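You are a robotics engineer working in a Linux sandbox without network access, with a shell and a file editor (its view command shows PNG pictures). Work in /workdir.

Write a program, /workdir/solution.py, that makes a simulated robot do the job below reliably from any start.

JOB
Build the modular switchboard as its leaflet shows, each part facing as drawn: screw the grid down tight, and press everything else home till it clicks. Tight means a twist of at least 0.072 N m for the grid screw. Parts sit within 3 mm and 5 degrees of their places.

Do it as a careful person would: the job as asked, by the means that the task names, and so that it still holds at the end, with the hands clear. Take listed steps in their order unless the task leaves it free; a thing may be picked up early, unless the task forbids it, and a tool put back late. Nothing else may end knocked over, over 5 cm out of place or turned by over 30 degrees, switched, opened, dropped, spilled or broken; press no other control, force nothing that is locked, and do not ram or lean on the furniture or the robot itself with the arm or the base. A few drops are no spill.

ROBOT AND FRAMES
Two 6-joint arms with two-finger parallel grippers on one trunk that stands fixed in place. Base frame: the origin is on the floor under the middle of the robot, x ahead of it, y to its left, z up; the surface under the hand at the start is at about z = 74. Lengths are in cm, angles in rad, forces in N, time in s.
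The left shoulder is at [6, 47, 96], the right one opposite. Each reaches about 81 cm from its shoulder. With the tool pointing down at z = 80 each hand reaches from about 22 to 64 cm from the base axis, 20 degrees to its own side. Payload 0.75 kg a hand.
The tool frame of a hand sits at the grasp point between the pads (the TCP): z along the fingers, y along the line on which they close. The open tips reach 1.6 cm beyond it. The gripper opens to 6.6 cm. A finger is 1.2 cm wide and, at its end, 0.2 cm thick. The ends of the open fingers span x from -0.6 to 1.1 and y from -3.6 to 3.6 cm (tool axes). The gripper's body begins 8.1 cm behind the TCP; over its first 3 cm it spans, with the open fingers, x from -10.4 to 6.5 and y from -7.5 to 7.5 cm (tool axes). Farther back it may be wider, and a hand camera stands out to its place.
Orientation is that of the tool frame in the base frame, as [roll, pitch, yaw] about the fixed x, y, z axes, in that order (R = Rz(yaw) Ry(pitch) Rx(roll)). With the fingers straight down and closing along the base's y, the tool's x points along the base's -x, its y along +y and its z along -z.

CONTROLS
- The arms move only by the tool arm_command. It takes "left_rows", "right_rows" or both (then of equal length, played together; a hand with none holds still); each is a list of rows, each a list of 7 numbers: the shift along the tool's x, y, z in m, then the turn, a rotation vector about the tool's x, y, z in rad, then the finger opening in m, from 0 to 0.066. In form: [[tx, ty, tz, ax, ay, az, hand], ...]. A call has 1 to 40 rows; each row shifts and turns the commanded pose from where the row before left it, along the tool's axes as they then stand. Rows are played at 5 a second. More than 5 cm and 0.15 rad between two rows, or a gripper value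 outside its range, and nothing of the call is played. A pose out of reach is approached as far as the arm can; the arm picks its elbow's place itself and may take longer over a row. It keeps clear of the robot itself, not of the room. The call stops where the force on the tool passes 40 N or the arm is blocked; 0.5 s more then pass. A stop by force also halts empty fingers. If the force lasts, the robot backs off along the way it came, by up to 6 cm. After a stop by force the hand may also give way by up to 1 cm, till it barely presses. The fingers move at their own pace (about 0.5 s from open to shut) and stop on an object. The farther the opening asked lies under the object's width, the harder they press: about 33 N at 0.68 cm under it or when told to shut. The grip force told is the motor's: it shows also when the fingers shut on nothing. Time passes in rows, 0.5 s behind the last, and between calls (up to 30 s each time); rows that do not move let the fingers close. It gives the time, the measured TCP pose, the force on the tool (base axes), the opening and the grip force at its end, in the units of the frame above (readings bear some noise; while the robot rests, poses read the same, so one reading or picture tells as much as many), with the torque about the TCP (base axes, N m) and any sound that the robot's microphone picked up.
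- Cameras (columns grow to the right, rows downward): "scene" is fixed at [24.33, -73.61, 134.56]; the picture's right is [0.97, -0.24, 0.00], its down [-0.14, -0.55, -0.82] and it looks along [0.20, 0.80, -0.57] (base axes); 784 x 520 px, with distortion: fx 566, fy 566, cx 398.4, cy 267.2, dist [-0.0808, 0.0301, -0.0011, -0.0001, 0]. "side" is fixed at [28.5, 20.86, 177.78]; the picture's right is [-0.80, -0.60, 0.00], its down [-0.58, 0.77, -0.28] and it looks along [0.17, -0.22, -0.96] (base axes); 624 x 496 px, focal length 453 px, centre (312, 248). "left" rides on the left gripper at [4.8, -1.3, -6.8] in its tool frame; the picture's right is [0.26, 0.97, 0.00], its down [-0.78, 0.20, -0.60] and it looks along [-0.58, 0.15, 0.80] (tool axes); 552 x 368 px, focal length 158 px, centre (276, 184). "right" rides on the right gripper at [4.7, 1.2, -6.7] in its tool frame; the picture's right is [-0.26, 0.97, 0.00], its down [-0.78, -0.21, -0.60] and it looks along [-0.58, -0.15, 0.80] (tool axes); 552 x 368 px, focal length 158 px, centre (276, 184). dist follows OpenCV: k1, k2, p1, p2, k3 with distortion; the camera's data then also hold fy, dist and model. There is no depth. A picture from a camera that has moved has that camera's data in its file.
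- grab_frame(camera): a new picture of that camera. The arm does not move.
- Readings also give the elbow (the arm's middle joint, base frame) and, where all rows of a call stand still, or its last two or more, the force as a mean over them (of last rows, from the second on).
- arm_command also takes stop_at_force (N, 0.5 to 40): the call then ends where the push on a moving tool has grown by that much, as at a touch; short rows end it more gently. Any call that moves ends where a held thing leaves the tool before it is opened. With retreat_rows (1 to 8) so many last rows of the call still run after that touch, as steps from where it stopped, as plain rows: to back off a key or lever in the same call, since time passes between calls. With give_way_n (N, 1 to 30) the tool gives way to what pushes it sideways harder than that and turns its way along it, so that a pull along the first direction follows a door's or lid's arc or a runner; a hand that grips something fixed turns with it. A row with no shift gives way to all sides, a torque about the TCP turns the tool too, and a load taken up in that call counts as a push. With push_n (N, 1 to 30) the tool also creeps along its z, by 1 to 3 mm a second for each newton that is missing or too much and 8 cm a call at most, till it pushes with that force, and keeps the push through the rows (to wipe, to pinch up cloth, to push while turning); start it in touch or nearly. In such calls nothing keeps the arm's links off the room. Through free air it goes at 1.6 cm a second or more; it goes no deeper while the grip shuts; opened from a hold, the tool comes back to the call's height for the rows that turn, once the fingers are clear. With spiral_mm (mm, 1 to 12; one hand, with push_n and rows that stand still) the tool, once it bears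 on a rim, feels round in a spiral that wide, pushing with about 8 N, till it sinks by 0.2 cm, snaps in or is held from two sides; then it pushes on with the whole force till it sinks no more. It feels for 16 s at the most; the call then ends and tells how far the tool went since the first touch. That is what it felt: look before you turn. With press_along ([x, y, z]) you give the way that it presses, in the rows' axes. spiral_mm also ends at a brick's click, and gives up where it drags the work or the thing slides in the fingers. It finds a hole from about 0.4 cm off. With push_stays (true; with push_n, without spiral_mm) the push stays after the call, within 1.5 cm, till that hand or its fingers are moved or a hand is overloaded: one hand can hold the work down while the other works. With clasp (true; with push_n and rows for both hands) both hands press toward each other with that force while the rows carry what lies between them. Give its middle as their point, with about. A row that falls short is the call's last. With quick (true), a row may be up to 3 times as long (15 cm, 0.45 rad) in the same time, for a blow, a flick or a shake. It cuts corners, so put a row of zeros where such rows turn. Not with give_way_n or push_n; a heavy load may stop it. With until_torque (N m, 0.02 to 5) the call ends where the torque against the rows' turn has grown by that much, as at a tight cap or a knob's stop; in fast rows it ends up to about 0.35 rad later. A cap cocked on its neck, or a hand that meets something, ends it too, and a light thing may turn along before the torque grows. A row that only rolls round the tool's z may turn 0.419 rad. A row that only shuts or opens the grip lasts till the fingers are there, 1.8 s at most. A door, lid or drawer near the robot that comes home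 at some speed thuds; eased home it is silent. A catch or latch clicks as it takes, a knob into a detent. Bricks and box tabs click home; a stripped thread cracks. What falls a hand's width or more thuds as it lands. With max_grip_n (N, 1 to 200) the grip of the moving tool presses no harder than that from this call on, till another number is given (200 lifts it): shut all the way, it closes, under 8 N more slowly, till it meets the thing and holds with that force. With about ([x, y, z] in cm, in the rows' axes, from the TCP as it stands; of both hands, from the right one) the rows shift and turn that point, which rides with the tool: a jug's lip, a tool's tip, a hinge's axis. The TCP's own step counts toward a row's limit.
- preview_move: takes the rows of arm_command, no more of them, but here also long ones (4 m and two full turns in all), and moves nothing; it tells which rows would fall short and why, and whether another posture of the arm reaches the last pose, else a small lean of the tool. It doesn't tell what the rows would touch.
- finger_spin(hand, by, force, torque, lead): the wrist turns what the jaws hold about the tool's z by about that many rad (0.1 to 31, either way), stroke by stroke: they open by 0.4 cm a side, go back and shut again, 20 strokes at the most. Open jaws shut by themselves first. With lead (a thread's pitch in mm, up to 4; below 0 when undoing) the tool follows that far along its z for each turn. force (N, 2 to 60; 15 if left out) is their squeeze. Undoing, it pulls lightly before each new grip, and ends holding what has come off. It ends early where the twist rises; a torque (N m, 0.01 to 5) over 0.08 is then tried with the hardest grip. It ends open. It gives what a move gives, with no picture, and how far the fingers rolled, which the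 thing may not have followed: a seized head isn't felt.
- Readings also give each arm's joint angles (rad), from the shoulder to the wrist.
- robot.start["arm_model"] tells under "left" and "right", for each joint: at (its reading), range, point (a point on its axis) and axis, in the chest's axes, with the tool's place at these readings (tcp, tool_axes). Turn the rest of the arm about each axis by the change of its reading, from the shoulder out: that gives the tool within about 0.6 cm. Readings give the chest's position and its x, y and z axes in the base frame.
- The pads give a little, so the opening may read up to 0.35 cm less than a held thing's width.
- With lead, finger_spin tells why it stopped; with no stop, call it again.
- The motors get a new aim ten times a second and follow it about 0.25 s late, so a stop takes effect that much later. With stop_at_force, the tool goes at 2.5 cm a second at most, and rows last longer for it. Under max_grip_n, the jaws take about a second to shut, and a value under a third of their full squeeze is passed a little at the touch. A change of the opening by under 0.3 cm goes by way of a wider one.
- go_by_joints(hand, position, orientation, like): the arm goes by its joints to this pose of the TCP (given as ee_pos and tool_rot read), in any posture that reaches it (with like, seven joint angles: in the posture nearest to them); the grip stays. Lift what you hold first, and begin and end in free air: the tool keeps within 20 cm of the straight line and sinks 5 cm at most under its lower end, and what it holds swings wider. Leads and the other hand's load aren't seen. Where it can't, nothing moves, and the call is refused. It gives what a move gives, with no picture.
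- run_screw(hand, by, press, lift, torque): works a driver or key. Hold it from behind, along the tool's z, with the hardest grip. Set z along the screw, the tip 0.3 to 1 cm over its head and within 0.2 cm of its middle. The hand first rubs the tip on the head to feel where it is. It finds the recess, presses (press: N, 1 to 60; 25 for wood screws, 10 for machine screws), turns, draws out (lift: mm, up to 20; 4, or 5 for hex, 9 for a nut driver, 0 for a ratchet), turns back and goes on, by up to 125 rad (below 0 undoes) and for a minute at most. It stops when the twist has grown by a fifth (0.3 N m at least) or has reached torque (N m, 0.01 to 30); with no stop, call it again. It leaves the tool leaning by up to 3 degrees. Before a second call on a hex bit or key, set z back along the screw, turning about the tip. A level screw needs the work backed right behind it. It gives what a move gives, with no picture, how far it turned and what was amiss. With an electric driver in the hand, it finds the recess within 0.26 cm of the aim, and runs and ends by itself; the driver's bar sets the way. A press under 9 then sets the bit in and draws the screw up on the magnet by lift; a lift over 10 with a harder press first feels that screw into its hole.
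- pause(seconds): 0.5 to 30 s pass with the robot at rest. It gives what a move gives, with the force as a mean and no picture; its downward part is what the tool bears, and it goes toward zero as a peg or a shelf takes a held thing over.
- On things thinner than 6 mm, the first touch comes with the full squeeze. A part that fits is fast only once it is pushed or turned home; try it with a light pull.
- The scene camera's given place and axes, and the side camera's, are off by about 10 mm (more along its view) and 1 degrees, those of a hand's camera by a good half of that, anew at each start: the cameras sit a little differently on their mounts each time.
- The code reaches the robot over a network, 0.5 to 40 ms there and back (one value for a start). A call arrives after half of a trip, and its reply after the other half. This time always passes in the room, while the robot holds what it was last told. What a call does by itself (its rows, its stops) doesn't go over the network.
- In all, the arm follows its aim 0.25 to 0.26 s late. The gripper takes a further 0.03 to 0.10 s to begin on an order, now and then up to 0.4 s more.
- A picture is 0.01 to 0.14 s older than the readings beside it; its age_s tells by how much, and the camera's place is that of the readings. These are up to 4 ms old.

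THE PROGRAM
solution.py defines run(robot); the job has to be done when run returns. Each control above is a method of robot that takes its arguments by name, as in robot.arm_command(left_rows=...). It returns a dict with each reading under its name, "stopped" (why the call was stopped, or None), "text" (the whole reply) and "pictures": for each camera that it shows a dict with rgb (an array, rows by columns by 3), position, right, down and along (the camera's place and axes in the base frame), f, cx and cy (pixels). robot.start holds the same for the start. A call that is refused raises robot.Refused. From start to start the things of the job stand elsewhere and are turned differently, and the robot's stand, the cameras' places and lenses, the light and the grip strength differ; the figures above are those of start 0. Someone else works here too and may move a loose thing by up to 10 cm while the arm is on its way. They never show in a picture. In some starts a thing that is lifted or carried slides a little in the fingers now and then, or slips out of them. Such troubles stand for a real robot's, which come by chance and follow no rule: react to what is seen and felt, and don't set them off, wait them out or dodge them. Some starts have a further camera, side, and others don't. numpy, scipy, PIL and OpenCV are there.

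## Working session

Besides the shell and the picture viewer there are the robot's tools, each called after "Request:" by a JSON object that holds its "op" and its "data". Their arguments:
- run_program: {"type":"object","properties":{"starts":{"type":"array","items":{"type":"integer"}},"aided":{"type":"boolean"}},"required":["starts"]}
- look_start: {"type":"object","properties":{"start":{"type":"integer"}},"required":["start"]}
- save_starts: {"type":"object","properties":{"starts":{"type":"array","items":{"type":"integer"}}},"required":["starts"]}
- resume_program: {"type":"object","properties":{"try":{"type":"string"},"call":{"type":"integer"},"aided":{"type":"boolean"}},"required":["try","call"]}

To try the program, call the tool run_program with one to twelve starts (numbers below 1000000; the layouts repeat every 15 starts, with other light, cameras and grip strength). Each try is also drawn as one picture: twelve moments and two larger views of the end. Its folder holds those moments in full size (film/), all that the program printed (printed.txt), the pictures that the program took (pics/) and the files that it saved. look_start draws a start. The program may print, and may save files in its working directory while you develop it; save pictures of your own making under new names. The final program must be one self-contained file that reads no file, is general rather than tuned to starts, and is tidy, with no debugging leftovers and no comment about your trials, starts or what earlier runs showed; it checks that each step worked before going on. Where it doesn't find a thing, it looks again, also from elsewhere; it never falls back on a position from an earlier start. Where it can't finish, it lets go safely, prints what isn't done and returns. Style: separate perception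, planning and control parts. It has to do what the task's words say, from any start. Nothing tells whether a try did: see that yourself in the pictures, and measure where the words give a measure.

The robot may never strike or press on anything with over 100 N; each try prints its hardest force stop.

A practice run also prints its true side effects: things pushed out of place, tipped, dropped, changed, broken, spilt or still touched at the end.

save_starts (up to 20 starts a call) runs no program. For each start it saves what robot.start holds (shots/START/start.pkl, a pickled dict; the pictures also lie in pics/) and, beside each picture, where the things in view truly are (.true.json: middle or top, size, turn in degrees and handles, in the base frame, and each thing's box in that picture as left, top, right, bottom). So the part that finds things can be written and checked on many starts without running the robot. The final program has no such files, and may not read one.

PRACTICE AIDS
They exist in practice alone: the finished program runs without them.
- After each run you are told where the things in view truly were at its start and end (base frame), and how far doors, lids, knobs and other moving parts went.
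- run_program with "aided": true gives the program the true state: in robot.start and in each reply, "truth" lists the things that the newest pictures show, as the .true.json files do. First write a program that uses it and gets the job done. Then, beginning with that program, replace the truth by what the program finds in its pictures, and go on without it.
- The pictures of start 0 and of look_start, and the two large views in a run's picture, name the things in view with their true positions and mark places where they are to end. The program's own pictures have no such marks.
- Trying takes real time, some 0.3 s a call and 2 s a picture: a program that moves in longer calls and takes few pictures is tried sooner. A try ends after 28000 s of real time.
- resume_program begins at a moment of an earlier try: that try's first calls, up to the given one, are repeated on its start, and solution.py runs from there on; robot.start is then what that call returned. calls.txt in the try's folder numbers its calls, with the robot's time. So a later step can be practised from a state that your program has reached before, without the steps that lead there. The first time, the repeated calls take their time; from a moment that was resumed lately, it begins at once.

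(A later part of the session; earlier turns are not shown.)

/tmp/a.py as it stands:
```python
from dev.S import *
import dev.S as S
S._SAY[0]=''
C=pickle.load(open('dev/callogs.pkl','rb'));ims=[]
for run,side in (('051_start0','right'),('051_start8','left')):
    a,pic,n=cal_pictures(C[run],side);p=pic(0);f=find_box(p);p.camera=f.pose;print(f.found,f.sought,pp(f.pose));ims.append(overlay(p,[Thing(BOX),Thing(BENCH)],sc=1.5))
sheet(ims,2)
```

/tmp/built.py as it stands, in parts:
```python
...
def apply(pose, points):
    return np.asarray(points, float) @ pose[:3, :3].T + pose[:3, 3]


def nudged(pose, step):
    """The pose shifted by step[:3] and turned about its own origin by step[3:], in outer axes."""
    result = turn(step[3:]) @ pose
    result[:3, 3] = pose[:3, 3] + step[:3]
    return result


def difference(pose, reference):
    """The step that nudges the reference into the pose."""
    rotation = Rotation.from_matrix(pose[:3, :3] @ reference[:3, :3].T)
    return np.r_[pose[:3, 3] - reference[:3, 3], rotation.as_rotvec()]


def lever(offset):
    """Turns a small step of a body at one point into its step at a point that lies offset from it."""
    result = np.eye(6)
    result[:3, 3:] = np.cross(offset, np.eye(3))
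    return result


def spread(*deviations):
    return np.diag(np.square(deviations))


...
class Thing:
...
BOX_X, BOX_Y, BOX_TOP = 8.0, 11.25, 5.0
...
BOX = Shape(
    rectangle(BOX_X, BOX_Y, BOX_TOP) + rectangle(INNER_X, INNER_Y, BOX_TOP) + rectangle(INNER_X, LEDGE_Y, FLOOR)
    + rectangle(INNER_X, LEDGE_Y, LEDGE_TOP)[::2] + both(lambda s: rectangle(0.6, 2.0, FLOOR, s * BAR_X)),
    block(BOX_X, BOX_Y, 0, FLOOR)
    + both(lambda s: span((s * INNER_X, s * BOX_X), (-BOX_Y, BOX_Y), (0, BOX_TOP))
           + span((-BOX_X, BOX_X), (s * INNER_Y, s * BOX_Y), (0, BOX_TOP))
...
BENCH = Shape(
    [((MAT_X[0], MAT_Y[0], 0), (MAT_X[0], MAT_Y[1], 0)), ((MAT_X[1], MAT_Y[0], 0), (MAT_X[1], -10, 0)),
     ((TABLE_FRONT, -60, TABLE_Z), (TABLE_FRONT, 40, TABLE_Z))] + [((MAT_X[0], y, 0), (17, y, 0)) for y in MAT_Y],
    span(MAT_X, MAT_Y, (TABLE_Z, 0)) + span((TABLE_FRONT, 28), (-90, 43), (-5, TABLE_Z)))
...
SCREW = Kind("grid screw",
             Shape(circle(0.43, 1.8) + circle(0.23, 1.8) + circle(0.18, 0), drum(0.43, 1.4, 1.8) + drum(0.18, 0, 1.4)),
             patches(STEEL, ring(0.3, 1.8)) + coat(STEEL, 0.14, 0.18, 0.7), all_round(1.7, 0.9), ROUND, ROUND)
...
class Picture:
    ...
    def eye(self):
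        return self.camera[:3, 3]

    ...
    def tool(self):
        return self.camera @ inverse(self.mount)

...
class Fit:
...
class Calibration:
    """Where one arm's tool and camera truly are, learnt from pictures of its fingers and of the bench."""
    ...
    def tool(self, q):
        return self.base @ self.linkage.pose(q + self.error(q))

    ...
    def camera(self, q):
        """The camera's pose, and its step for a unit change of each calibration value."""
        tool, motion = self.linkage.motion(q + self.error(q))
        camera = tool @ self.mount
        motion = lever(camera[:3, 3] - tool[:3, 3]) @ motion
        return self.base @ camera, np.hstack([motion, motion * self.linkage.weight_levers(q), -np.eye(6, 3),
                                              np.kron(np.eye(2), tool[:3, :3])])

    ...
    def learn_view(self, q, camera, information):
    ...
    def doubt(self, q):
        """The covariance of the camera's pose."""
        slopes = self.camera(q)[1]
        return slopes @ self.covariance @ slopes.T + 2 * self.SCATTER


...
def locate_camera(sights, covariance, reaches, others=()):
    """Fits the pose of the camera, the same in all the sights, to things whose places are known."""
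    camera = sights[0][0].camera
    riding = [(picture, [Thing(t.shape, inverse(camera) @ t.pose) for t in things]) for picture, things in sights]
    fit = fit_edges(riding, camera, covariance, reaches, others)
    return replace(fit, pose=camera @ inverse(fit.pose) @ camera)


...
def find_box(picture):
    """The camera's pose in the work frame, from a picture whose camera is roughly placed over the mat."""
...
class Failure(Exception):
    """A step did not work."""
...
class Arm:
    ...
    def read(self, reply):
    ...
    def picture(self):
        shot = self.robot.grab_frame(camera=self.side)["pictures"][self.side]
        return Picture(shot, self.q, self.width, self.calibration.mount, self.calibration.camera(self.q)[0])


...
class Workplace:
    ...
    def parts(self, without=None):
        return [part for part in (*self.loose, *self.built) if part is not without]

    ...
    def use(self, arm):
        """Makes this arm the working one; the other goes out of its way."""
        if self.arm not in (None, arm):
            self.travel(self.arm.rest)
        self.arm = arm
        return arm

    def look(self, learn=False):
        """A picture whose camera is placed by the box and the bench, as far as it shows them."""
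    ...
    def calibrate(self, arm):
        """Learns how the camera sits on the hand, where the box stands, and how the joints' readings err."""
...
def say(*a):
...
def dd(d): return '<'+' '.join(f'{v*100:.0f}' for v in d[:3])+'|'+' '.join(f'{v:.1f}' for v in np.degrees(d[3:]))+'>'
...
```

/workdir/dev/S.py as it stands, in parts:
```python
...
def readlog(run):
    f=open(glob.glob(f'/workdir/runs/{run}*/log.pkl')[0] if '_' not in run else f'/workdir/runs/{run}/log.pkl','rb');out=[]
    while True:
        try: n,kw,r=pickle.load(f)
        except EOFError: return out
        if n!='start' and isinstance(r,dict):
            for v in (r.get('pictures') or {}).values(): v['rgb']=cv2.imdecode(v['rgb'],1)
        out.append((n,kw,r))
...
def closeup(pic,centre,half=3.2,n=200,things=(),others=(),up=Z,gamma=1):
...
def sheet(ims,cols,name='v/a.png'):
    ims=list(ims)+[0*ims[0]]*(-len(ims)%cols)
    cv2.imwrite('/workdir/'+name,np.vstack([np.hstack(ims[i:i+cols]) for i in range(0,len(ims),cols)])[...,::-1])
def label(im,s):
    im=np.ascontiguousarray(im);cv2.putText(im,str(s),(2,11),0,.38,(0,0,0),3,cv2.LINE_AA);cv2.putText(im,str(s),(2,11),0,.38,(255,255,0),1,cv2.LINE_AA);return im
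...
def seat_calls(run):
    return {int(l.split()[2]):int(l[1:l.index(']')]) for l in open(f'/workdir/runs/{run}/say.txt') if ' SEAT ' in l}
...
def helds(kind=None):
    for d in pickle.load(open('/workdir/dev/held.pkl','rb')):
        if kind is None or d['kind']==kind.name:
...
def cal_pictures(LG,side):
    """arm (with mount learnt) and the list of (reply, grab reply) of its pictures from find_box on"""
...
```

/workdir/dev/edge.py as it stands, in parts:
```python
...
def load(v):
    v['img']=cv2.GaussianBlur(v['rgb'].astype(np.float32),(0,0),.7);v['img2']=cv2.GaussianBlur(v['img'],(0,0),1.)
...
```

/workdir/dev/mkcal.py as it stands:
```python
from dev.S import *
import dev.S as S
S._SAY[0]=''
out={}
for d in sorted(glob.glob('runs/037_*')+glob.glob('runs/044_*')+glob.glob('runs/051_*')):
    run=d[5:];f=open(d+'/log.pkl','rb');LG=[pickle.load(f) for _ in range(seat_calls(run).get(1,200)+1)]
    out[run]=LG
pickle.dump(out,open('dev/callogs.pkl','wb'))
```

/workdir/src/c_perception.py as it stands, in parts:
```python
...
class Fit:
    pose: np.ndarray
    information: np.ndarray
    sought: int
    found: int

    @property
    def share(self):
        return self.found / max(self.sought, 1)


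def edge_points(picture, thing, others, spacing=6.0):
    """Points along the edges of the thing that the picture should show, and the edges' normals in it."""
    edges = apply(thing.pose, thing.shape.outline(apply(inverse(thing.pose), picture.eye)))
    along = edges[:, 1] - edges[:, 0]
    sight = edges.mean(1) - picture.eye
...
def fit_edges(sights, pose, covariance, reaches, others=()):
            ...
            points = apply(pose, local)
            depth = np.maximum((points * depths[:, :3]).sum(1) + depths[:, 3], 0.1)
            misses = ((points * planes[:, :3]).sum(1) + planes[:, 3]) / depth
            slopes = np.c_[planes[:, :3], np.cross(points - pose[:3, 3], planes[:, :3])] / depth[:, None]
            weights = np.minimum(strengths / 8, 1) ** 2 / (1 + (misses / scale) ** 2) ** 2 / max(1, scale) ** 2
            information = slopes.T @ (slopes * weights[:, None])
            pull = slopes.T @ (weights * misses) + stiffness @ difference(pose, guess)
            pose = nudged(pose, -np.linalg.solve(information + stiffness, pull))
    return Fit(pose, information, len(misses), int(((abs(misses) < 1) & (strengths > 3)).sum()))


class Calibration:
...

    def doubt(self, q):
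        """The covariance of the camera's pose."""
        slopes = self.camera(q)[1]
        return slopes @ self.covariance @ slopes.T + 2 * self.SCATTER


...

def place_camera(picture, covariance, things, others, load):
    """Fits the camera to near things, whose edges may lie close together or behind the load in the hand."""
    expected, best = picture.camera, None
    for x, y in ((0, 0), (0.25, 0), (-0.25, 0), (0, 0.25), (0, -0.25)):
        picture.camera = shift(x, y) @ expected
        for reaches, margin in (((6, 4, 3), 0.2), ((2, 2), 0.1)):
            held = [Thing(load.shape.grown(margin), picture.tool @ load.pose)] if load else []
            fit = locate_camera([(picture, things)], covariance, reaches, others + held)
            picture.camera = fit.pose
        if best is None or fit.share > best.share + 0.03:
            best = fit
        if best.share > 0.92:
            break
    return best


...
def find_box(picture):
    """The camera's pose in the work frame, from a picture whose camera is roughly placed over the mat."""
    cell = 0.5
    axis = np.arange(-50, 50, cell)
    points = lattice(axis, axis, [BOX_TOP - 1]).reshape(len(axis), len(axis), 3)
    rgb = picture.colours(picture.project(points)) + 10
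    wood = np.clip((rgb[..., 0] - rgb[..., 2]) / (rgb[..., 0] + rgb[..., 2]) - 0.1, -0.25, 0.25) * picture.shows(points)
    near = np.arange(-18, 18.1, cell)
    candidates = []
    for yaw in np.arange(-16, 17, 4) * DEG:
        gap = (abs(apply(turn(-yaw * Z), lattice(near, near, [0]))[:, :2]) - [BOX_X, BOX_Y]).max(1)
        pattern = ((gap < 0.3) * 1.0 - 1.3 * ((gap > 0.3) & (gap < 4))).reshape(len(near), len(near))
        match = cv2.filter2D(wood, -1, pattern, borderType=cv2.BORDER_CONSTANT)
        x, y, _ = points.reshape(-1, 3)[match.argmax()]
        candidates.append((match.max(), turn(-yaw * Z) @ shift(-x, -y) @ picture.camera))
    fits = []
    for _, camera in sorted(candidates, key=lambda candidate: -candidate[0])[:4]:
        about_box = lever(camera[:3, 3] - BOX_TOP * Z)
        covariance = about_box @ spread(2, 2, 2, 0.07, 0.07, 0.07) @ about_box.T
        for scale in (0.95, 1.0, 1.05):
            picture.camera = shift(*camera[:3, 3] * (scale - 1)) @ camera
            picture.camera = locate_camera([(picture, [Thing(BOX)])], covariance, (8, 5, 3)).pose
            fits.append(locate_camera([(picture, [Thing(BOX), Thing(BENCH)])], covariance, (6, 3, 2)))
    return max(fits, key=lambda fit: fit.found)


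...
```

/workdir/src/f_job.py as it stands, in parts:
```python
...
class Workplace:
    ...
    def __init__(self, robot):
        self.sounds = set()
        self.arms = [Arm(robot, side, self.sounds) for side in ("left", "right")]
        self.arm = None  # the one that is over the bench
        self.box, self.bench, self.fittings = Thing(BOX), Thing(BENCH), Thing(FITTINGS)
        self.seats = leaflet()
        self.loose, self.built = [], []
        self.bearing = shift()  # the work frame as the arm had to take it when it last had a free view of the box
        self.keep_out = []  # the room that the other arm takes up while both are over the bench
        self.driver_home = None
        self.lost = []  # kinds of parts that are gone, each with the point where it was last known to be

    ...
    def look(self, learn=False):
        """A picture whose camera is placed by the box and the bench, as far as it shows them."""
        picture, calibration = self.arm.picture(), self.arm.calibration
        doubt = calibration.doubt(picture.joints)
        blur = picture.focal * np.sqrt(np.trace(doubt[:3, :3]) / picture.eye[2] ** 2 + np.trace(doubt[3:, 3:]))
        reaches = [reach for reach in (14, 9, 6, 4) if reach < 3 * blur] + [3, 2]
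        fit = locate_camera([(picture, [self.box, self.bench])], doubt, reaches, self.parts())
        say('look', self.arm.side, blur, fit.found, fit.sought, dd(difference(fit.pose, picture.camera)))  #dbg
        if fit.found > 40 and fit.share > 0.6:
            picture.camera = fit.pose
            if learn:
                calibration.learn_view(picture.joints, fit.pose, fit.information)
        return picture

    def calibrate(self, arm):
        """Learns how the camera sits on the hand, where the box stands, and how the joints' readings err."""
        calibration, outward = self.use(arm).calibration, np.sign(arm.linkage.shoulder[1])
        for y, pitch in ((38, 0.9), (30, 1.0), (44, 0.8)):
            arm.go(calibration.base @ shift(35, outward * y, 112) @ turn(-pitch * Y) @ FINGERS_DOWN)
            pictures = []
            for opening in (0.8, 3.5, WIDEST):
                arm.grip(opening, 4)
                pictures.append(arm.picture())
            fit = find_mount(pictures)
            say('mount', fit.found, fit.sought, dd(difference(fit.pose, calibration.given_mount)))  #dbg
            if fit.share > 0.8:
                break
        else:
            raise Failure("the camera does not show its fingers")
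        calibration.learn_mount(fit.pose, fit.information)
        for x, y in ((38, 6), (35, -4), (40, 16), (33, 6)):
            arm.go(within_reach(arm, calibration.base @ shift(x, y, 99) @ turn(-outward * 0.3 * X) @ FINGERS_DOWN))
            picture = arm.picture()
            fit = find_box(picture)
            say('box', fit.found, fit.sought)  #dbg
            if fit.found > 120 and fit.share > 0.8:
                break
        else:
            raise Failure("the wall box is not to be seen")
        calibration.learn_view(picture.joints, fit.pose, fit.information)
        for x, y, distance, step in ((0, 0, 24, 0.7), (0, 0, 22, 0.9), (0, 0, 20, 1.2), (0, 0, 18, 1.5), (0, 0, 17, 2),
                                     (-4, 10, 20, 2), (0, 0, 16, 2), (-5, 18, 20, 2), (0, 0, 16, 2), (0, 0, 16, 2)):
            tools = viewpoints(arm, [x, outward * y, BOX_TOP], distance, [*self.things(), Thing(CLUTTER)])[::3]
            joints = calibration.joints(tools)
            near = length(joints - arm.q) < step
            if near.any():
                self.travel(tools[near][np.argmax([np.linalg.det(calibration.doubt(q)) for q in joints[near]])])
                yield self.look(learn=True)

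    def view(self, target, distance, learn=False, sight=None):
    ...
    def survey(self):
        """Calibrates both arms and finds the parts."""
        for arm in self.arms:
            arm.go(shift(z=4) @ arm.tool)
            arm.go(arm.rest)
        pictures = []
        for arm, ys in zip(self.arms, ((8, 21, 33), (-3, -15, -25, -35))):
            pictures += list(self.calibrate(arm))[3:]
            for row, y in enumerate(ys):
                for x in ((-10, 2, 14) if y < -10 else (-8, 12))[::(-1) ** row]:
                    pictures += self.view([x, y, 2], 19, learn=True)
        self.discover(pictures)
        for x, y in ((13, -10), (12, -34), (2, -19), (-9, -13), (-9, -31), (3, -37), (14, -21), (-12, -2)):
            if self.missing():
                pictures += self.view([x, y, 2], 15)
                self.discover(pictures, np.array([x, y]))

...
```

View /workdir/v/a.png

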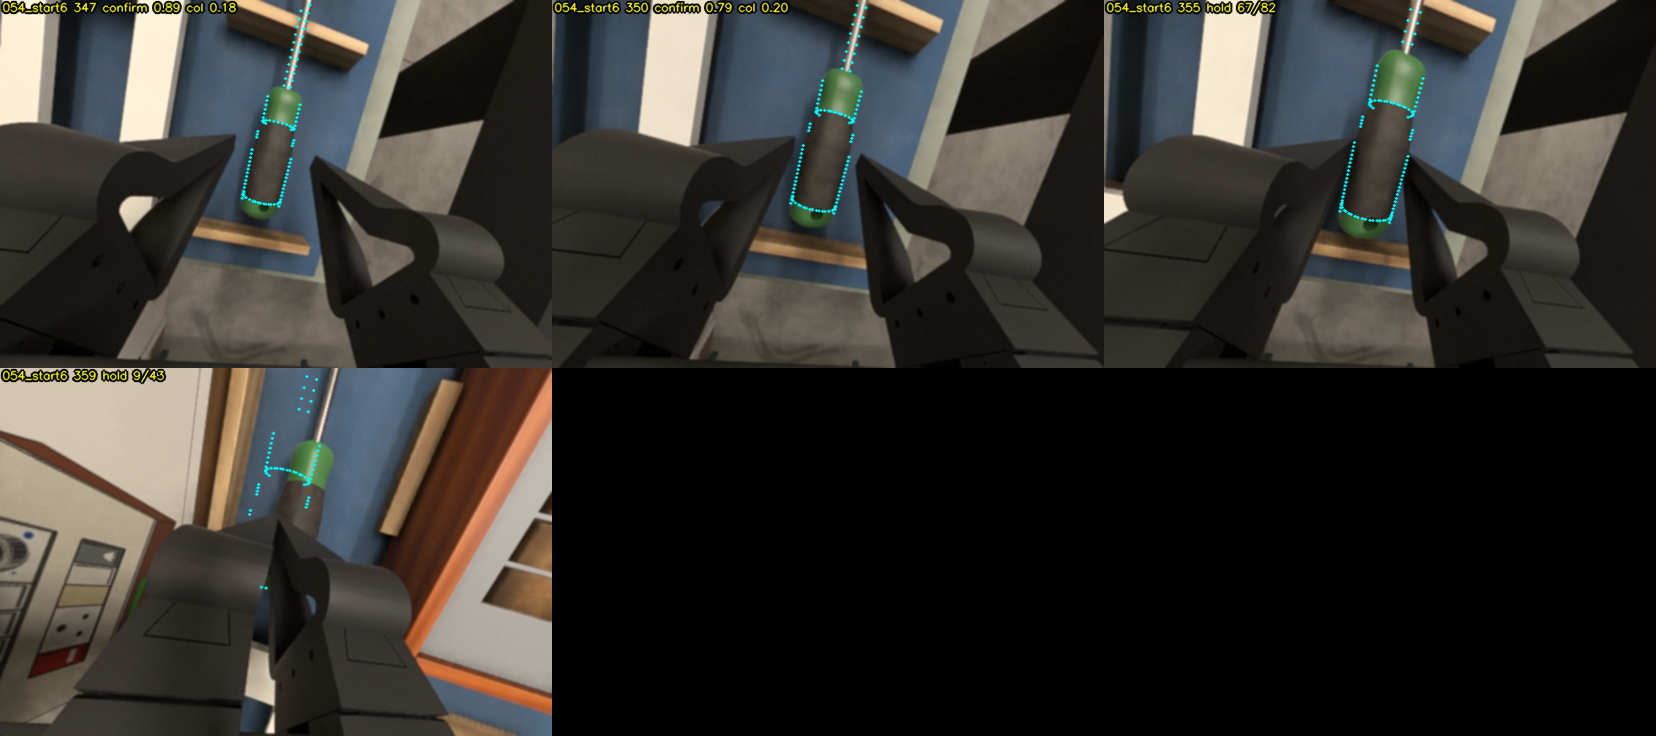

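```bash
cd /workdir && python3 - <<'E'
s=open('dev/mkcal.py').read()
s=s.replace("LG=[pickle.load(f) for _ in range(seat_calls(run).get(1,200)+1)]","""LG=[]
    try:
        for _ in range(150): LG.append(pickle.load(f))
    except EOFError: print(run,len(LG))""").replace("    out[run]=LG","    if len(LG)>110: out[run]=LG")
open('dev/mkcal.py','w').write(s)
E
python3 -m dev.mkcal; python3 - < /tmp/a.py
```

```text
199 234 [-14.64   3.61  34.48] y73.8 t145.8
267 277 [-16.88   6.1   31.28] y107.5 t142.8
```

View /workdir/v/a.png

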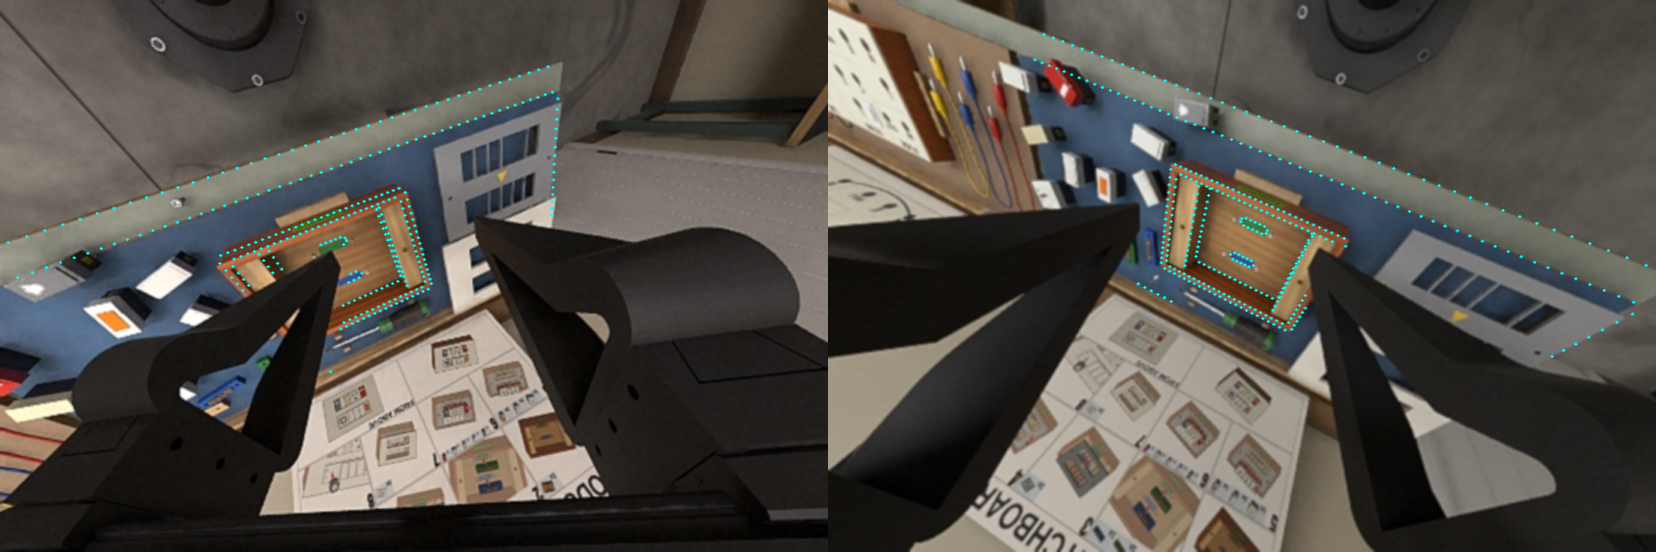

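```bash
cd /workdir && cat > /tmp/e.py <<'E'
from dev.ed import sub
sub('c','''    found: int

    @property
    def share(self):
        return self.found / max(self.sought, 1)
''','''    found: int
    contrast: float  # like found, but faint edges such as wood grain count for little

    @property
    def share(self):
        return self.found / max(self.sought, 1)

    @property
    def score(self):
        return self.contrast / (self.sought + 3)
''')
sub('c','''    return Fit(pose, information, len(misses), int(((abs(misses) < 1) & (strengths > 3)).sum()))''',
'''    contrast = strengths / (strengths + 10) @ np.exp(-0.5 * (misses / 0.8) ** 2)
    return Fit(pose, information, len(misses), int(((abs(misses) < 1) & (strengths > 3)).sum()), contrast)''')
sub('c','''def place_camera(picture''','''def hunt_camera(picture, covariance, things, others=()):
    """Fits a camera whose pose is in wide doubt; each fit is tried again from where it would be one edge off."""
    expected = picture.camera
    blur = picture.focal * np.sqrt(np.trace(covariance[:3, :3]) / picture.eye[2] ** 2 + np.trace(covariance[3:, 3:]))
    reaches = [reach for reach in (14, 9, 6, 4) if reach < 3 * blur] + [3, 2]
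    best = locate_camera([(picture, things)], covariance, reaches, others)
    at_box = lever(BOX_TOP * Z - picture.eye)[:3]
    steps = covariance @ at_box.T @ np.linalg.inv(at_box @ covariance @ at_box.T + spread(0.05, 0.05, 0.1))
    for _ in range(4 if blur > 4 or best.share < 0.85 else 0):
        fits = [best]
        for step in np.r_[steps.T, -steps.T] * np.tile([1, 1, 1.5], 2)[:, None]:
            picture.camera = nudged(best.pose, step)
            fits.append(locate_camera([(picture, things)], covariance, (6, 4, 3, 2), others))
        best = max(fits, key=lambda fit: fit.score + 0.01 * (fit is best))
        if best is fits[0]:
            break
    picture.camera = expected
    return best


def place_camera(picture''')
sub('c','''            fits.append(locate_camera([(picture, [Thing(BOX), Thing(BENCH)])], covariance, (6, 3, 2)))
    return max(fits, key=lambda fit: fit.found)''','''            fits.append(locate_camera([(picture, [Thing(BOX), Thing(BENCH)])], covariance, (6, 3, 2)))
    picture.camera = max(fits, key=lambda fit: fit.contrast).pose
    return hunt_camera(picture, covariance, [Thing(BOX), Thing(BENCH)])''')
sub('f','''        doubt = calibration.doubt(picture.joints)
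        blur = 
...
            if learn:'''.replace("blur = \n","blur = picture.focal\n").replace("picture.focal\n...","picture.focal\n..."),'''        fit = hunt_camera(picture, calibration.doubt(picture.joints), [self.box, self.bench], self.parts())
        say('look', self.arm.side, fit.score, fit.found, fit.sought, dd(difference(fit.pose, picture.camera)))  #dbg
        if fit.found > 40 and fit.share > 0.6:
            picture.camera = fit.pose
            if learn:''')
E
python3 - < /tmp/e.py; cat > dev/t21.py <<'E'
from dev.S import *
import dev.S as S
S._SAY[0]=''
C=pickle.load(open('dev/callogs.pkl','rb'))
for run in list(C)[int(sys.argv[1])::2]:
    for side in ('left','right'):
        t=time.process_time();a,pic,n=cal_pictures(C[run],side);p=pic(0);f=find_box(p);c=a.calibration;c.learn_view(p.joints,f.pose,f.information);F=[f]
        for i in range(1,11):
            p=pic(i);f=hunt_camera(p,c.doubt(p.joints),[Thing(BOX),Thing(BENCH)]);F.append(f)
            if f.share>.8: c.learn_view(p.joints,f.pose,f.information)
        print(run[:3],run[9:],side[0],' '.join(f'{100*f.share:.0f}' for f in F),'| sc',*[f'{100*g([f.score for f in F]):.0f}' for g in(min,max)],c.values[12:15]-[*BOXES[int(run[9:])%15],75.2],f'{time.process_time()-t:.0f}s')
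E
(python3 -m dev.t21 0 > /tmp/o0 2>&1 &  python3 -m dev.t21 1 > /tmp/o1 2>&1; wait); cat /tmp/o0 /tmp/o1
```

```text
037 10 l 93 93 93 93 97 94 95 93 87 94 94 | sc 54 70 [0.27 0.18 0.11] 1s
037 10 r 94 93 95 89 96 96 97 90 94 84 91 | sc 58 67 [ 0.33  0.13 -0.17] 1s
037 12 l 81 92 98 91 87 75 91 89 78 91 88 | sc 51 72 [ 1.37  0.54 -0.58] 1s
037 12 r 97 97 95 96 95 89 94 92 93 90 94 | sc 63 71 [-0.09  0.   -0.32] 1s
037 3 l 91 93 98 94 94 95 97 94 93 94 90 | sc 63 74 [0.38 0.19 0.3 ] 1s
037 3 r 90 95 94 97 92 93 93 89 93 89 97 | sc 60 68 [ 0.27 -0.01 -0.32] 1s
037 7 l 88 93 93 96 96 94 98 91 93 86 94 | sc 62 77 [ 0.32  0.73 -0.26] 1s
037 7 r 91 94 94 94 92 95 94 93 92 97 93 | sc 59 69 [-0.36  0.   -0.14] 1s
044 0 l 93 94 93 90 90 92 96 94 93 94 95 | sc 59 70 [ 0.36 -0.17  0.11] 1s
044 0 r 88 91 94 96 97 95 99 92 95 91 97 | sc 64 77 [ 0.41 -0.09 -0.33] 1s
044 13 l 94 93 90 97 94 92 91 88 94 92 92 | sc 62 69 [-0.3   0.04 -0.15] 1s
044 13 r 92 93 93 91 88 93 91 89 84 86 93 | sc 53 60 [ 1.01 -0.72 -0.45] 1s
044 5 l 92 95 95 98 89 87 96 90 92 91 88 | sc 58 71 [-0.21  0.19 -0.12] 1s
044 5 r 92 93 94 95 93 97 95 91 95 94 89 | sc 59 69 [ 0.56  0.01 -0.42] 1s
044 7 l 87 97 90 95 94 93 86 90 90 94 96 | sc 60 73 [ 0.28  0.72 -0.23] 1s
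044 7 r 91 93 93 95 92 91 93 88 89 94 91 | sc 61 66 [-0.3  -0.05 -0.16] 1s
051 0 l 91 95 94 94 95 94 92 95 94 94 97 | sc 62 69 [ 0.42 -0.15  0.09] 1s
051 0 r 88 88 99 94 97 95 93 98 92 97 97 | sc 63 72 [ 0.06 -0.15 -0.24] 1s
051 10 l 93 93 93 95 92 94 90 94 89 95 96 | sc 60 67 [0.27 0.15 0.09] 1s
051 10 r 94 94 92 92 97 99 89 99 90 89 91 | sc 61 72 [ 0.4   0.12 -0.18] 1s
051 12 l 85 94 96 94 95 87 95 93 85 90 93 | sc 55 73 [ 0.82  0.14 -0.16] 1s
051 12 r 97 96 99 92 95 99 96 91 95 91 95 | sc 64 71 [ 0.12 -0.09 -0.22] 1s
051 2 l 94 92 88 95 95 87 95 96 96 87 85 | sc 60 73 [ 0.72  0.05 -0.2 ] 1s
051 2 r 90 85 92 90 97 90 88 83 89 93 94 | sc 56 66 [ 0.19 -0.07 -0.6 ] 1s
051 6 l 95 94 91 89 91 97 96 92 93 94 95 | sc 60 71 [ 0.2  -0.02  0.04] 1s
051 6 r 95 96 95 97 96 94 94 90 95 97 93 | sc 65 72 [ 0.11 -0.   -0.11] 1s
051 8 l 96 97 97 91 86 91 94 94 89 84 87 | sc 58 72 [-0.15 -0.81  0.17] 1s
051 8 r 86 96 97 94 97 96 96 90 86 95 90 | sc 57 68 [ 0.24 -0.22 -0.31] 1s
037 11 l 92 86 94 96 95 88 95 94 100 97 86 | sc 63 72 [-0.3  -0.05 -0.23] 1s
037 11 r 94 97 96 95 97 91 98 92 90 96 95 | sc 65 72 [ 0.68  0.21 -0.14] 1s
037 2 l 94 91 88 91 94 87 93 95 76 95 86 | sc 52 71 [ 0.68  0.04 -0.14] 1s
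037 2 r 92 91 95 91 89 94 86 83 88 85 90 | sc 57 67 [ 0.34 -0.13 -0.48] 1s
037 4 l 93 91 90 96 91 93 86 84 92 92 93 | sc 53 69 [-0.83  0.22 -0.3 ] 1s
037 4 r 92 93 97 96 93 92 93 92 97 95 93 | sc 58 68 [-0.15 -0.02 -0.05] 1s
037 8 l 92 98 98 96 94 96 97 94 97 91 91 | sc 62 73 [ 0.05 -0.54  0.13] 1s
037 8 r 85 87 94 90 96 94 95 90 91 95 94 | sc 57 70 [ 0.27 -0.12 -0.29] 1s
044 1 l 89 91 96 96 93 94 96 87 94 95 95 | sc 69 78 [-0.09 -0.11 -0.08] 1s
044 1 r 89 88 98 94 93 94 95 90 85 89 92 | sc 59 66 [-0.1 -0.1 -0.4] 1s
044 3 l 91 92 94 98 97 96 92 91 95 96 92 | sc 65 72 [0.23 0.16 0.38] 1s
044 3 r 89 96 93 95 91 94 93 93 92 84 95 | sc 57 65 [ 0.3  -0.02 -0.32] 1s
044 6 l 97 95 91 92 90 93 83 95 93 93 96 | sc 57 72 [ 0.27  0.04 -0.1 ] 1s
044 6 r 96 92 93 92 93 96 96 91 94 95 97 | sc 65 72 [ 0.23 -0.08 -0.19] 1s
044 9 l 90 91 94 88 88 94 88 88 85 92 95 | sc 55 67 [ 0.13  0.24 -0.24] 1s
044 9 r 89 96 97 98 97 97 95 95 97 95 97 | sc 68 73 [-0.04 -0.31 -0.  ] 1s
051 1 l 91 92 95 97 94 94 96 91 95 95 96 | sc 70 78 [-0.1  -0.1  -0.07] 1s
051 1 r 88 89 97 94 95 92 89 95 95 93 82 | sc 57 67 [-0.09 -0.07 -0.36] 1s
051 11 l 93 92 95 96 94 98 96 95 88 96 95 | sc 61 73 [-0.18 -0.1  -0.24] 1s
051 11 r 95 98 98 94 99 91 97 89 93 93 96 | sc 65 71 [ 0.68  0.18 -0.05] 1s
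051 14 l 91 95 96 96 94 94 99 93 93 95 95 | sc 71 79 [ 0.32 -0.33  0.05] 1s
051 14 r 94 97 89 95 94 91 93 93 91 90 92 | sc 63 67 [-0.21  0.11 -0.44] 1s
051 3 l 91 91 96 93 97 97 95 94 82 91 93 | sc 56 73 [0.16 0.13 0.37] 1s
051 3 r 91 95 92 96 92 95 89 92 93 91 95 | sc 60 67 [ 0.31 -0.   -0.35] 1s
051 7 l 88 94 94 96 94 92 94 97 94 92 86 | sc 58 74 [ 0.27  0.65 -0.13] 1s
051 7 r 92 93 94 97 94 88 94 94 91 92 87 | sc 60 67 [-0.29 -0.06 -0.15] 1s
051 9 l 91 91 91 96 86 91 94 91 80 93 91 | sc 54 64 [ 0.12  0.33 -0.23] 1s
051 9 r 93 99 97 97 94 96 92 95 96 97 95 | sc 67 74 [ 0.01 -0.38 -0.17] 1s
```

```bash
cd /workdir && cat > /tmp/e.py <<'E'
from dev.ed import sub
sub('f','''        calibration, outward = self.use(arm).calibration, np.sign(arm.linkage.shoulder[1])
''','''        calibration = self.use(arm).calibration = Calibration(arm.linkage, arm.calibration.given_mount)
        outward = np.sign(arm.linkage.shoulder[1])
''')
sub('f','''        for x, y in ((38, 6), (35, -4), (40, 16), (33, 6)):''','''        for x, y in [(38, 6), (35, -4), (40, 16), (33, 6)] + self.dice.uniform(-1.5, 1.5, (4, 2)):''')
sub('f','''        calibration.learn_view(picture.joints, fit.pose, fit.information)
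        for x, y, distance, step in''','''        calibration.learn_view(picture.joints, fit.pose, fit.information)
        pictures = [picture]
        for x, y, distance, step in''')
sub('f','''                yield self.look(learn=True)
''','''                pictures.append(self.look(learn=True))
        if calibration.revise(pictures, [self.box, self.bench]) < 0.83:
            raise Failure("the views of the wall box do not agree")
        return pictures[4:]
''')
sub('f','''list(self.calibrate(arm))[3:]''','''self.calibrate(arm)''')
sub('f','''            if learn:
                calibration.learn''','''            if learn and fit.share > 0.75:
                calibration.learn''')
sub('f','''        self.sounds = set()
''','''        self.sounds = set()
        self.dice = np.random.default_rng(0)  # makes a second try differ from the first
''')
sub('c','''    def doubt(self, q):''','''    def revise(self, pictures, things):
        """Learns anew from all these pictures, each fitted with the knowledge of all. Tells how well they fit."""
        fits = []
        for picture in pictures:
            picture.camera = self.camera(picture.joints)[0]
            fits.append(hunt_camera(picture, 4 * self.doubt(picture.joints), things))
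            picture.camera = fits[-1].pose
        self.views = []
        for picture, fit in zip(pictures, fits):
            if fit.share > 0.75:
                self.learn_view(picture.joints, fit.pose, fit.information)
        return np.median([fit.share for fit in fits])

    def doubt(self, q):''')
E
python3 - < /tmp/e.py; grep -n "SEAT [45]" runs/051_start12/say.txt; grep -B22 -m1 "FAILURE the fingers missed the screw" runs/051_start12/say.txt | sed 's/ \[[^]]*\] y[-0-9.]* t[0-9.]* hold/ hold/' | cut -c1-150; cat > /tmp/a.py <<'E'
from dev.S import *
LG=readlog('051_start12');last=None
for i,(n,kw,r) in enumerate(LG):
    if isinstance(r,dict) and r.get('truth'):
        s=[(np.round(np.array(t['centre'])-[40.2,12,75.2],1).tolist(),t['tilt']) for t in r['truth'] if t['name']=='grid screw' and t['centre'][2]>78]
        if s and s!=last: print(i,s);last=s
E
python3 - < /tmp/a.py | tail -22
```

```text
110:[257] SEAT 4 fit the grid screw call 256 t 376.0
133:[366] SEAT 5 fit the grid screw call 366 t 539.1
[366] SEAT 5 fit the grid screw call 366 t 539.1
[366] PLAN grid screw [ 6.91 -21.93 -0.04] y-0.0 t0.0 right 6.88 [-10.6 -9.5 0. ] y0.0 t0.0 tool [ 7.13 -21.93 2.82] y-0.0 t6.0 [-10.38 -9.5 2.86] y-0
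[371] confirm grid screw 1.05 <-3 -1 -0|0.0 -0.1 0.0> 0.0
[374] confirm grid screw 1.09 <-1 2 -0|-0.0 -0.1 -0.0> 0.0
[376] at <3 5 6|-0.1 0.0 0.1> [-4.9 -5.2 1.4]
[379] held 25 36 <-2 -0 1|0.2 -0.5 -0.0> w 0.78
[386] set down <-1 16 5|0.4 -0.1 0.0> [-2.4 -3.8 3. ]
[388] PLAN grid screw [-10.6 -9.5 0. ] y0.0 t0.0 left 1.72 True tool [-10.26 -9.5 2.83] y-0.0 t0.0 [-0.17 9.29 6.48] y120.0 t0.0
[393] confirm grid screw 0.98 <10 8 0|-0.0 0.0 -0.0> 0.0
[396] confirm grid screw 0.89 <-1 -1 0|0.0 -0.1 -0.0> 0.0
[398] at <5 5 4|0.1 0.0 0.0> [-1.4 3.4 -0.2]
[401] held 24 36 <-2 -0 -0|-0.1 -0.4 -0.0> w 0.78
[404] align 2.4 0.08 <5 -8 -13|0.0 0.6 0.0> box 260 315 hold 23 36 <2 -0 2|-0.1 -0.4 -0.0> 0.1
[405] align 1.82 0.14 <11 -10 54|-0.2 0.3 0.0> box 273 322 hold 24 36 <-1 -1 -1|0.1 0.3 -0.5> 0.09
[410] align 1.82 0.05 <-5 4 -3|0.1 0.1 0.0> box 268 303 hold 23 36 <-2 1 -1|-0.1 0.0 -0.4> 0.08
[411] lower 0.7 <11 -27 132|-0.4 -0.5 -0.1> [-2.2 1. 12.5]
[413] align 1.82 0.33 <31 -33 5|-0.5 -1.0 -0.0> box 303 346 hold 20 36 <3 -2 1|0.3 0.2 -0.4> 0.09
[416] align 1.82 0.22 <4 -12 -41|-17.5 -10.3 -0.1> box 278 301 hold 34 38 <12 -2 34|-0.0 20.5 -0.4> 0.38
[418] align 1.82 0.28 <15 -28 -15|-21.8 -12.4 -0.1> box 236 261 hold 29 38 <35 2 1|-0.3 24.7 -0.3> 0.23
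[420] lower 0.7 <-7 -0 66|0.0 0.1 -0.0> [-3.4 4.8 4.1]
[421] lower 0.3 <12 -19 39|-0.3 -0.2 -0.1> [-5.8 5.9 3.6]
[429] pinch [-0.01 -0.01 0.02] 0.24
[431] FAILURE the fingers missed the screw's head
405 [([0.0, 9.0, 6.5], 6)]
406 [([-0.1, 9.2, 5.8], 5)]
407 [([-0.1, 9.2, 5.9], 5)]
408 [([-0.2, 9.2, 5.9], 5)]
409 [([-0.2, 9.1, 5.9], 5)]
411 [([-0.1, 8.9, 5.5], 11)]
412 [([0.1, 8.9, 6.0], 9)]
414 [([-0.2, 9.1, 6.0], 10)]
415 [([-0.2, 9.2, 5.9], 11)]
417 [([-0.1, 8.9, 6.3], 30)]
419 [([0.1, 8.6, 6.4], 55)]
420 [([0.0, 8.6, 5.2], 55)]
421 [([0.2, 8.5, 5.0], 61)]
422 [([0.3, 8.6, 4.9], 73)]
429 [([0.2, 8.4, 5.0], 87)]
430 [([0.2, 8.5, 4.9], 74)]
437 [([0.2, 8.5, 4.9], 75)]
445 [([0.2, 8.6, 4.9], 75)]
446 [([0.1, 8.5, 4.9], 74)]
454 [([0.3, 8.5, 5.0], 77)]
455 [([0.2, 8.5, 4.9], 74)]
472 [([0.2, 8.5, 4.9], 75)]
```

```bash
cd /workdir && cat > /tmp/a.py <<'E'
from dev.S import *
H=list(helds(SCREW));print(len(H));ims=[];seen=set()
for p in H:
    key=(p.run,round(p.purchase[0,3],2),p.side,p.call//25)
    if key in seen: continue
    seen.add(key);T=p.tool@p.pose
    ims.append(label(closeup(p,apply(T,.9*Z),1.1,150,up=p.tool[:3,0]*-1,gamma=.8),f'{p.run[9:]}:{p.call} {np.degrees(np.arcsin(p.purchase[0,2])):.0f}'))
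sheet(ims[:40],10)
E
python3 - < /tmp/a.py
```

```text
128Traceback (most recent call last):
  File "<stdin>", line 4, in <module>
TypeError: 'NoneType' object is not subscriptable
```

View /workdir/v/a.png

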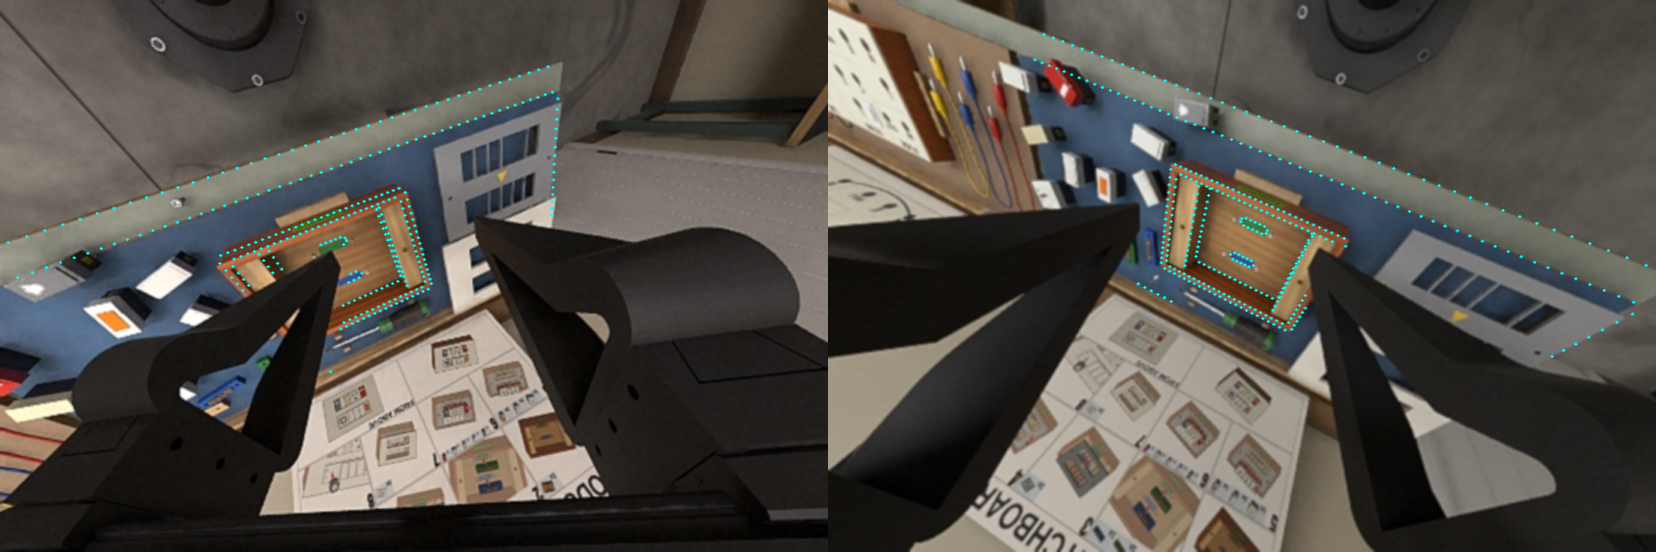

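```bash
cd /workdir && cat dev/mkheld.py; cat > /tmp/a.py <<'E'
from dev.S import *
H=list(helds(SCREW));print(len(H));ims=[];seen=set()
for p in H:
    key=(p.run,p.side,p.call//12)
    if key in seen: continue
    seen.add(key);T=p.tool@p.holds[0]
    ims.append(label(closeup(p,apply(T,.9*Z),1.1,150,up=p.tool[:3,0]*-1,gamma=.8),f'{p.run[9:]}:{p.call} {np.degrees(np.arcsin(p.holds[0][0,2])):.0f}'))
sheet(ims[:40],10)
E
python3 - < /tmp/a.py
```

```text
from dev.S import *
import dev.S as S,os
S._SAY[0]=''
out=[]
for d in sorted(glob.glob('/workdir/runs/0*_start*')):
    run=os.path.basename(d)
    if run[:3] not in sys.argv[1:] or not os.path.exists(d+'/snaps.pkl'): continue
    last=None
    for i,t,J,p,x in snaps(run,'hold'):
        L=J.arm.load;w=J.arm.tool@L.pose
        tr=[t for t in true_parts(p.truth,p.origin) if t.kind is L.kind and length(t.pose[:3,3]-w[:3,3])<2.5] if p.truth else []
        out.append(dict(run=run,call=i,kind=L.kind.name,png=cv2.imencode('.png',p.raw)[1],f=p.focal,w=p.opening,mount=p.mount,camera=p.camera,holds=J.arm.holds,pose=L.pose,purchase=getattr(J.arm,'purchase',None),side=J.arm.side,true=(tr[0].pose,tr[0].tilt) if tr else None))
pickle.dump(out,open('/workdir/dev/held.pkl','wb'));print(len(out))
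128
```

View /workdir/v/a.png

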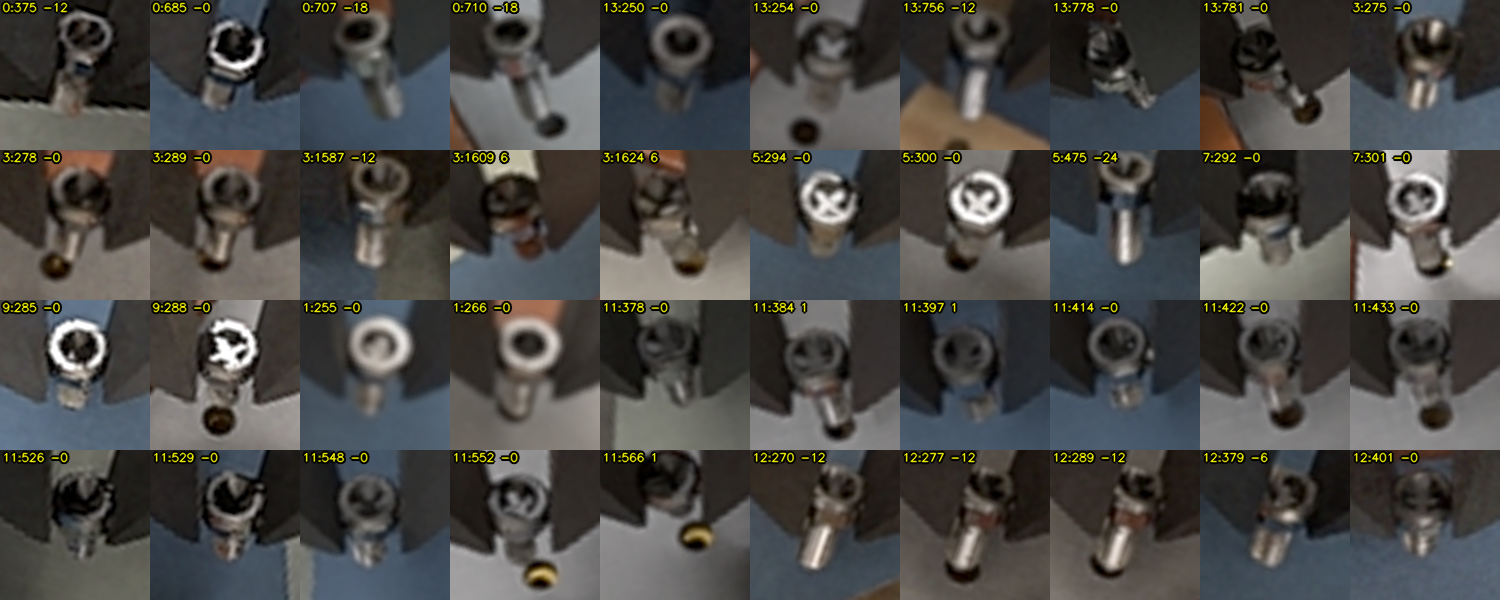

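```bash
cd /workdir && for r in runs/044_* runs/051_*; do awk -v r=${r#runs/} '/ SEAT /{s=($0~/screw/)} s&&/ (lower|spiral|thread) /{sub(/\|[^>]*>/,">");printf "%s %s\n",r,$0} s&&/FAILURE/&&n++<3{print r,$0}' $r/say.txt; done | sed 's/_start/:/;s/lower 0.7/L/;s/lower 0.3/l/;s/ \[[-0-9. ]* \([-0-9.]*\) *\]$/ \1/' | awk '{k=$1;$1="";if(k!=p)printf "\n%s",k;p=k;printf "%s;",$0}' | cut -c1-700
```

```text
044:0 [384] L <-2 0 77> 2.5; [385] lower 0.4 <-3 0 48>; [482] FAILURE the screw does not pull the grid down tight; [562] FAILURE the screw does not pull the grid down tight; [717] L <-1 6 76> 3.4; [718] lower 0.4 <11 -7 50> 1.3;
044:13 [258] L <-6 4 77> 1.7; [259] lower 0.4 <-14 3 37> 4.9; [787] L <7 1 73> 3.1; [788] lower 0.4 <3 -0 51> 7.9; [1332] FAILURE the screw does not pull the grid down tight; [1905] FAILURE the screw does not pull the grid down tight;
044:3 [294] L <-2 -5 72> 2.7; [295] lower 0.4 <-4 -7 46> 4.9; [892] FAILURE the screw does not pull the grid down tight; [907] FAILURE the fingers missed the screw's head; [1325] FAILURE the fingers missed the screw's head; [1627] L <8 1 80> 3.5; [1628] lower 0.4 <4 6 48> 2.3;
044:5 [307] L <1 2 85> 2.9; [308] lower 0.4 <-1 -5 51> 3.2; [489] FAILURE the grid screw is not where it was; [498] FAILURE the grid screw is not where it was; [507] FAILURE the grid screw is not where it was;
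044:7 [311] L <-0 -6 72> 4.5; [312] lower 0.4 <3 -10 71> 8.1; [861] FAILURE the screw does not pull the grid down tight; [1467] FAILURE the screw does not pull the grid down tight; [2068] FAILURE the screw does not pull the grid down tight;
044:9 [297] L <9 7 96>; [298] lower 0.4 <22 23 91> 8.5; [328] FAILURE the fingers missed the screw's head; [342] FAILURE the fingers missed the screw's head; [353] FAILURE the fingers missed the screw's head;
051:1 [276] L <-17 -3 48> 1.7; [277] l <-4 -13 47> 4.1; [355] FAILURE the grid screw is not where it was; [366] FAILURE the grid screw is not where it was; [383] FAILURE the fingers missed the grid screw;
051:11 [361] FAILURE the grid screw or a part beside it lies otherwise than it seemed; [388] L <6 -9 100> 9.7; [389] l <20 -20 94> 11.9; [390] thread <19 -22 96> 3.5; [391] thread <12 -23 93> 8.7; [392] thread <9 -31 91>; [392] FAILURE the screw does not find its thread; [428] L <9 -30 136>; [434] L <-1 -3 82> 5.3; [435] l <-3 2 43> 6.6; [564] L <31 -11 139> 12.7; [573] L <-6 4 57> 2.1; [574] l <-7 -3 35> 2.1;
051:12 [278] L <22 47 146> 6.7; [290] L <-4 -8 54>; [291] l <-3 -6 55> -3.6; [411] L <11 -27 132> 12.5; [420] L <-7 -0 66> 4.1; [421] l <12 -19 39> 3.6; [431] FAILURE the fingers missed the screw's head; [439] FAILURE the fingers missed the screw's head; [447] FAILURE the fingers missed the screw's head;
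051:6 [283] L <-5 -10 66> 2.6; [284] l <2 -6 37> 4.8; [376] L <-2 -6 77> 1.7; [377] l <5 1 52> 7.3;
051:7 [306] L <1 -10 112> 8.8; [312] L <4 9 59> 1.9; [313] l <4 -2 23> 7.9; [427] L <8 -1 76> 1.8; [428] l <7 -2 36> 3.4; [525] FAILURE there is no free way for the arm; [558] FAILURE there is no free way for the arm; [591] FAILURE there is no free way for the arm;
051:9 [311] L <3 5 82> 2.9; [312] l <20 4 45> 1.7; [438] FAILURE the fingers missed the grid screw; [441] FAILURE the grid screw is not where it was; [447] FAILURE no hand can take the grid screw where it lies;
```

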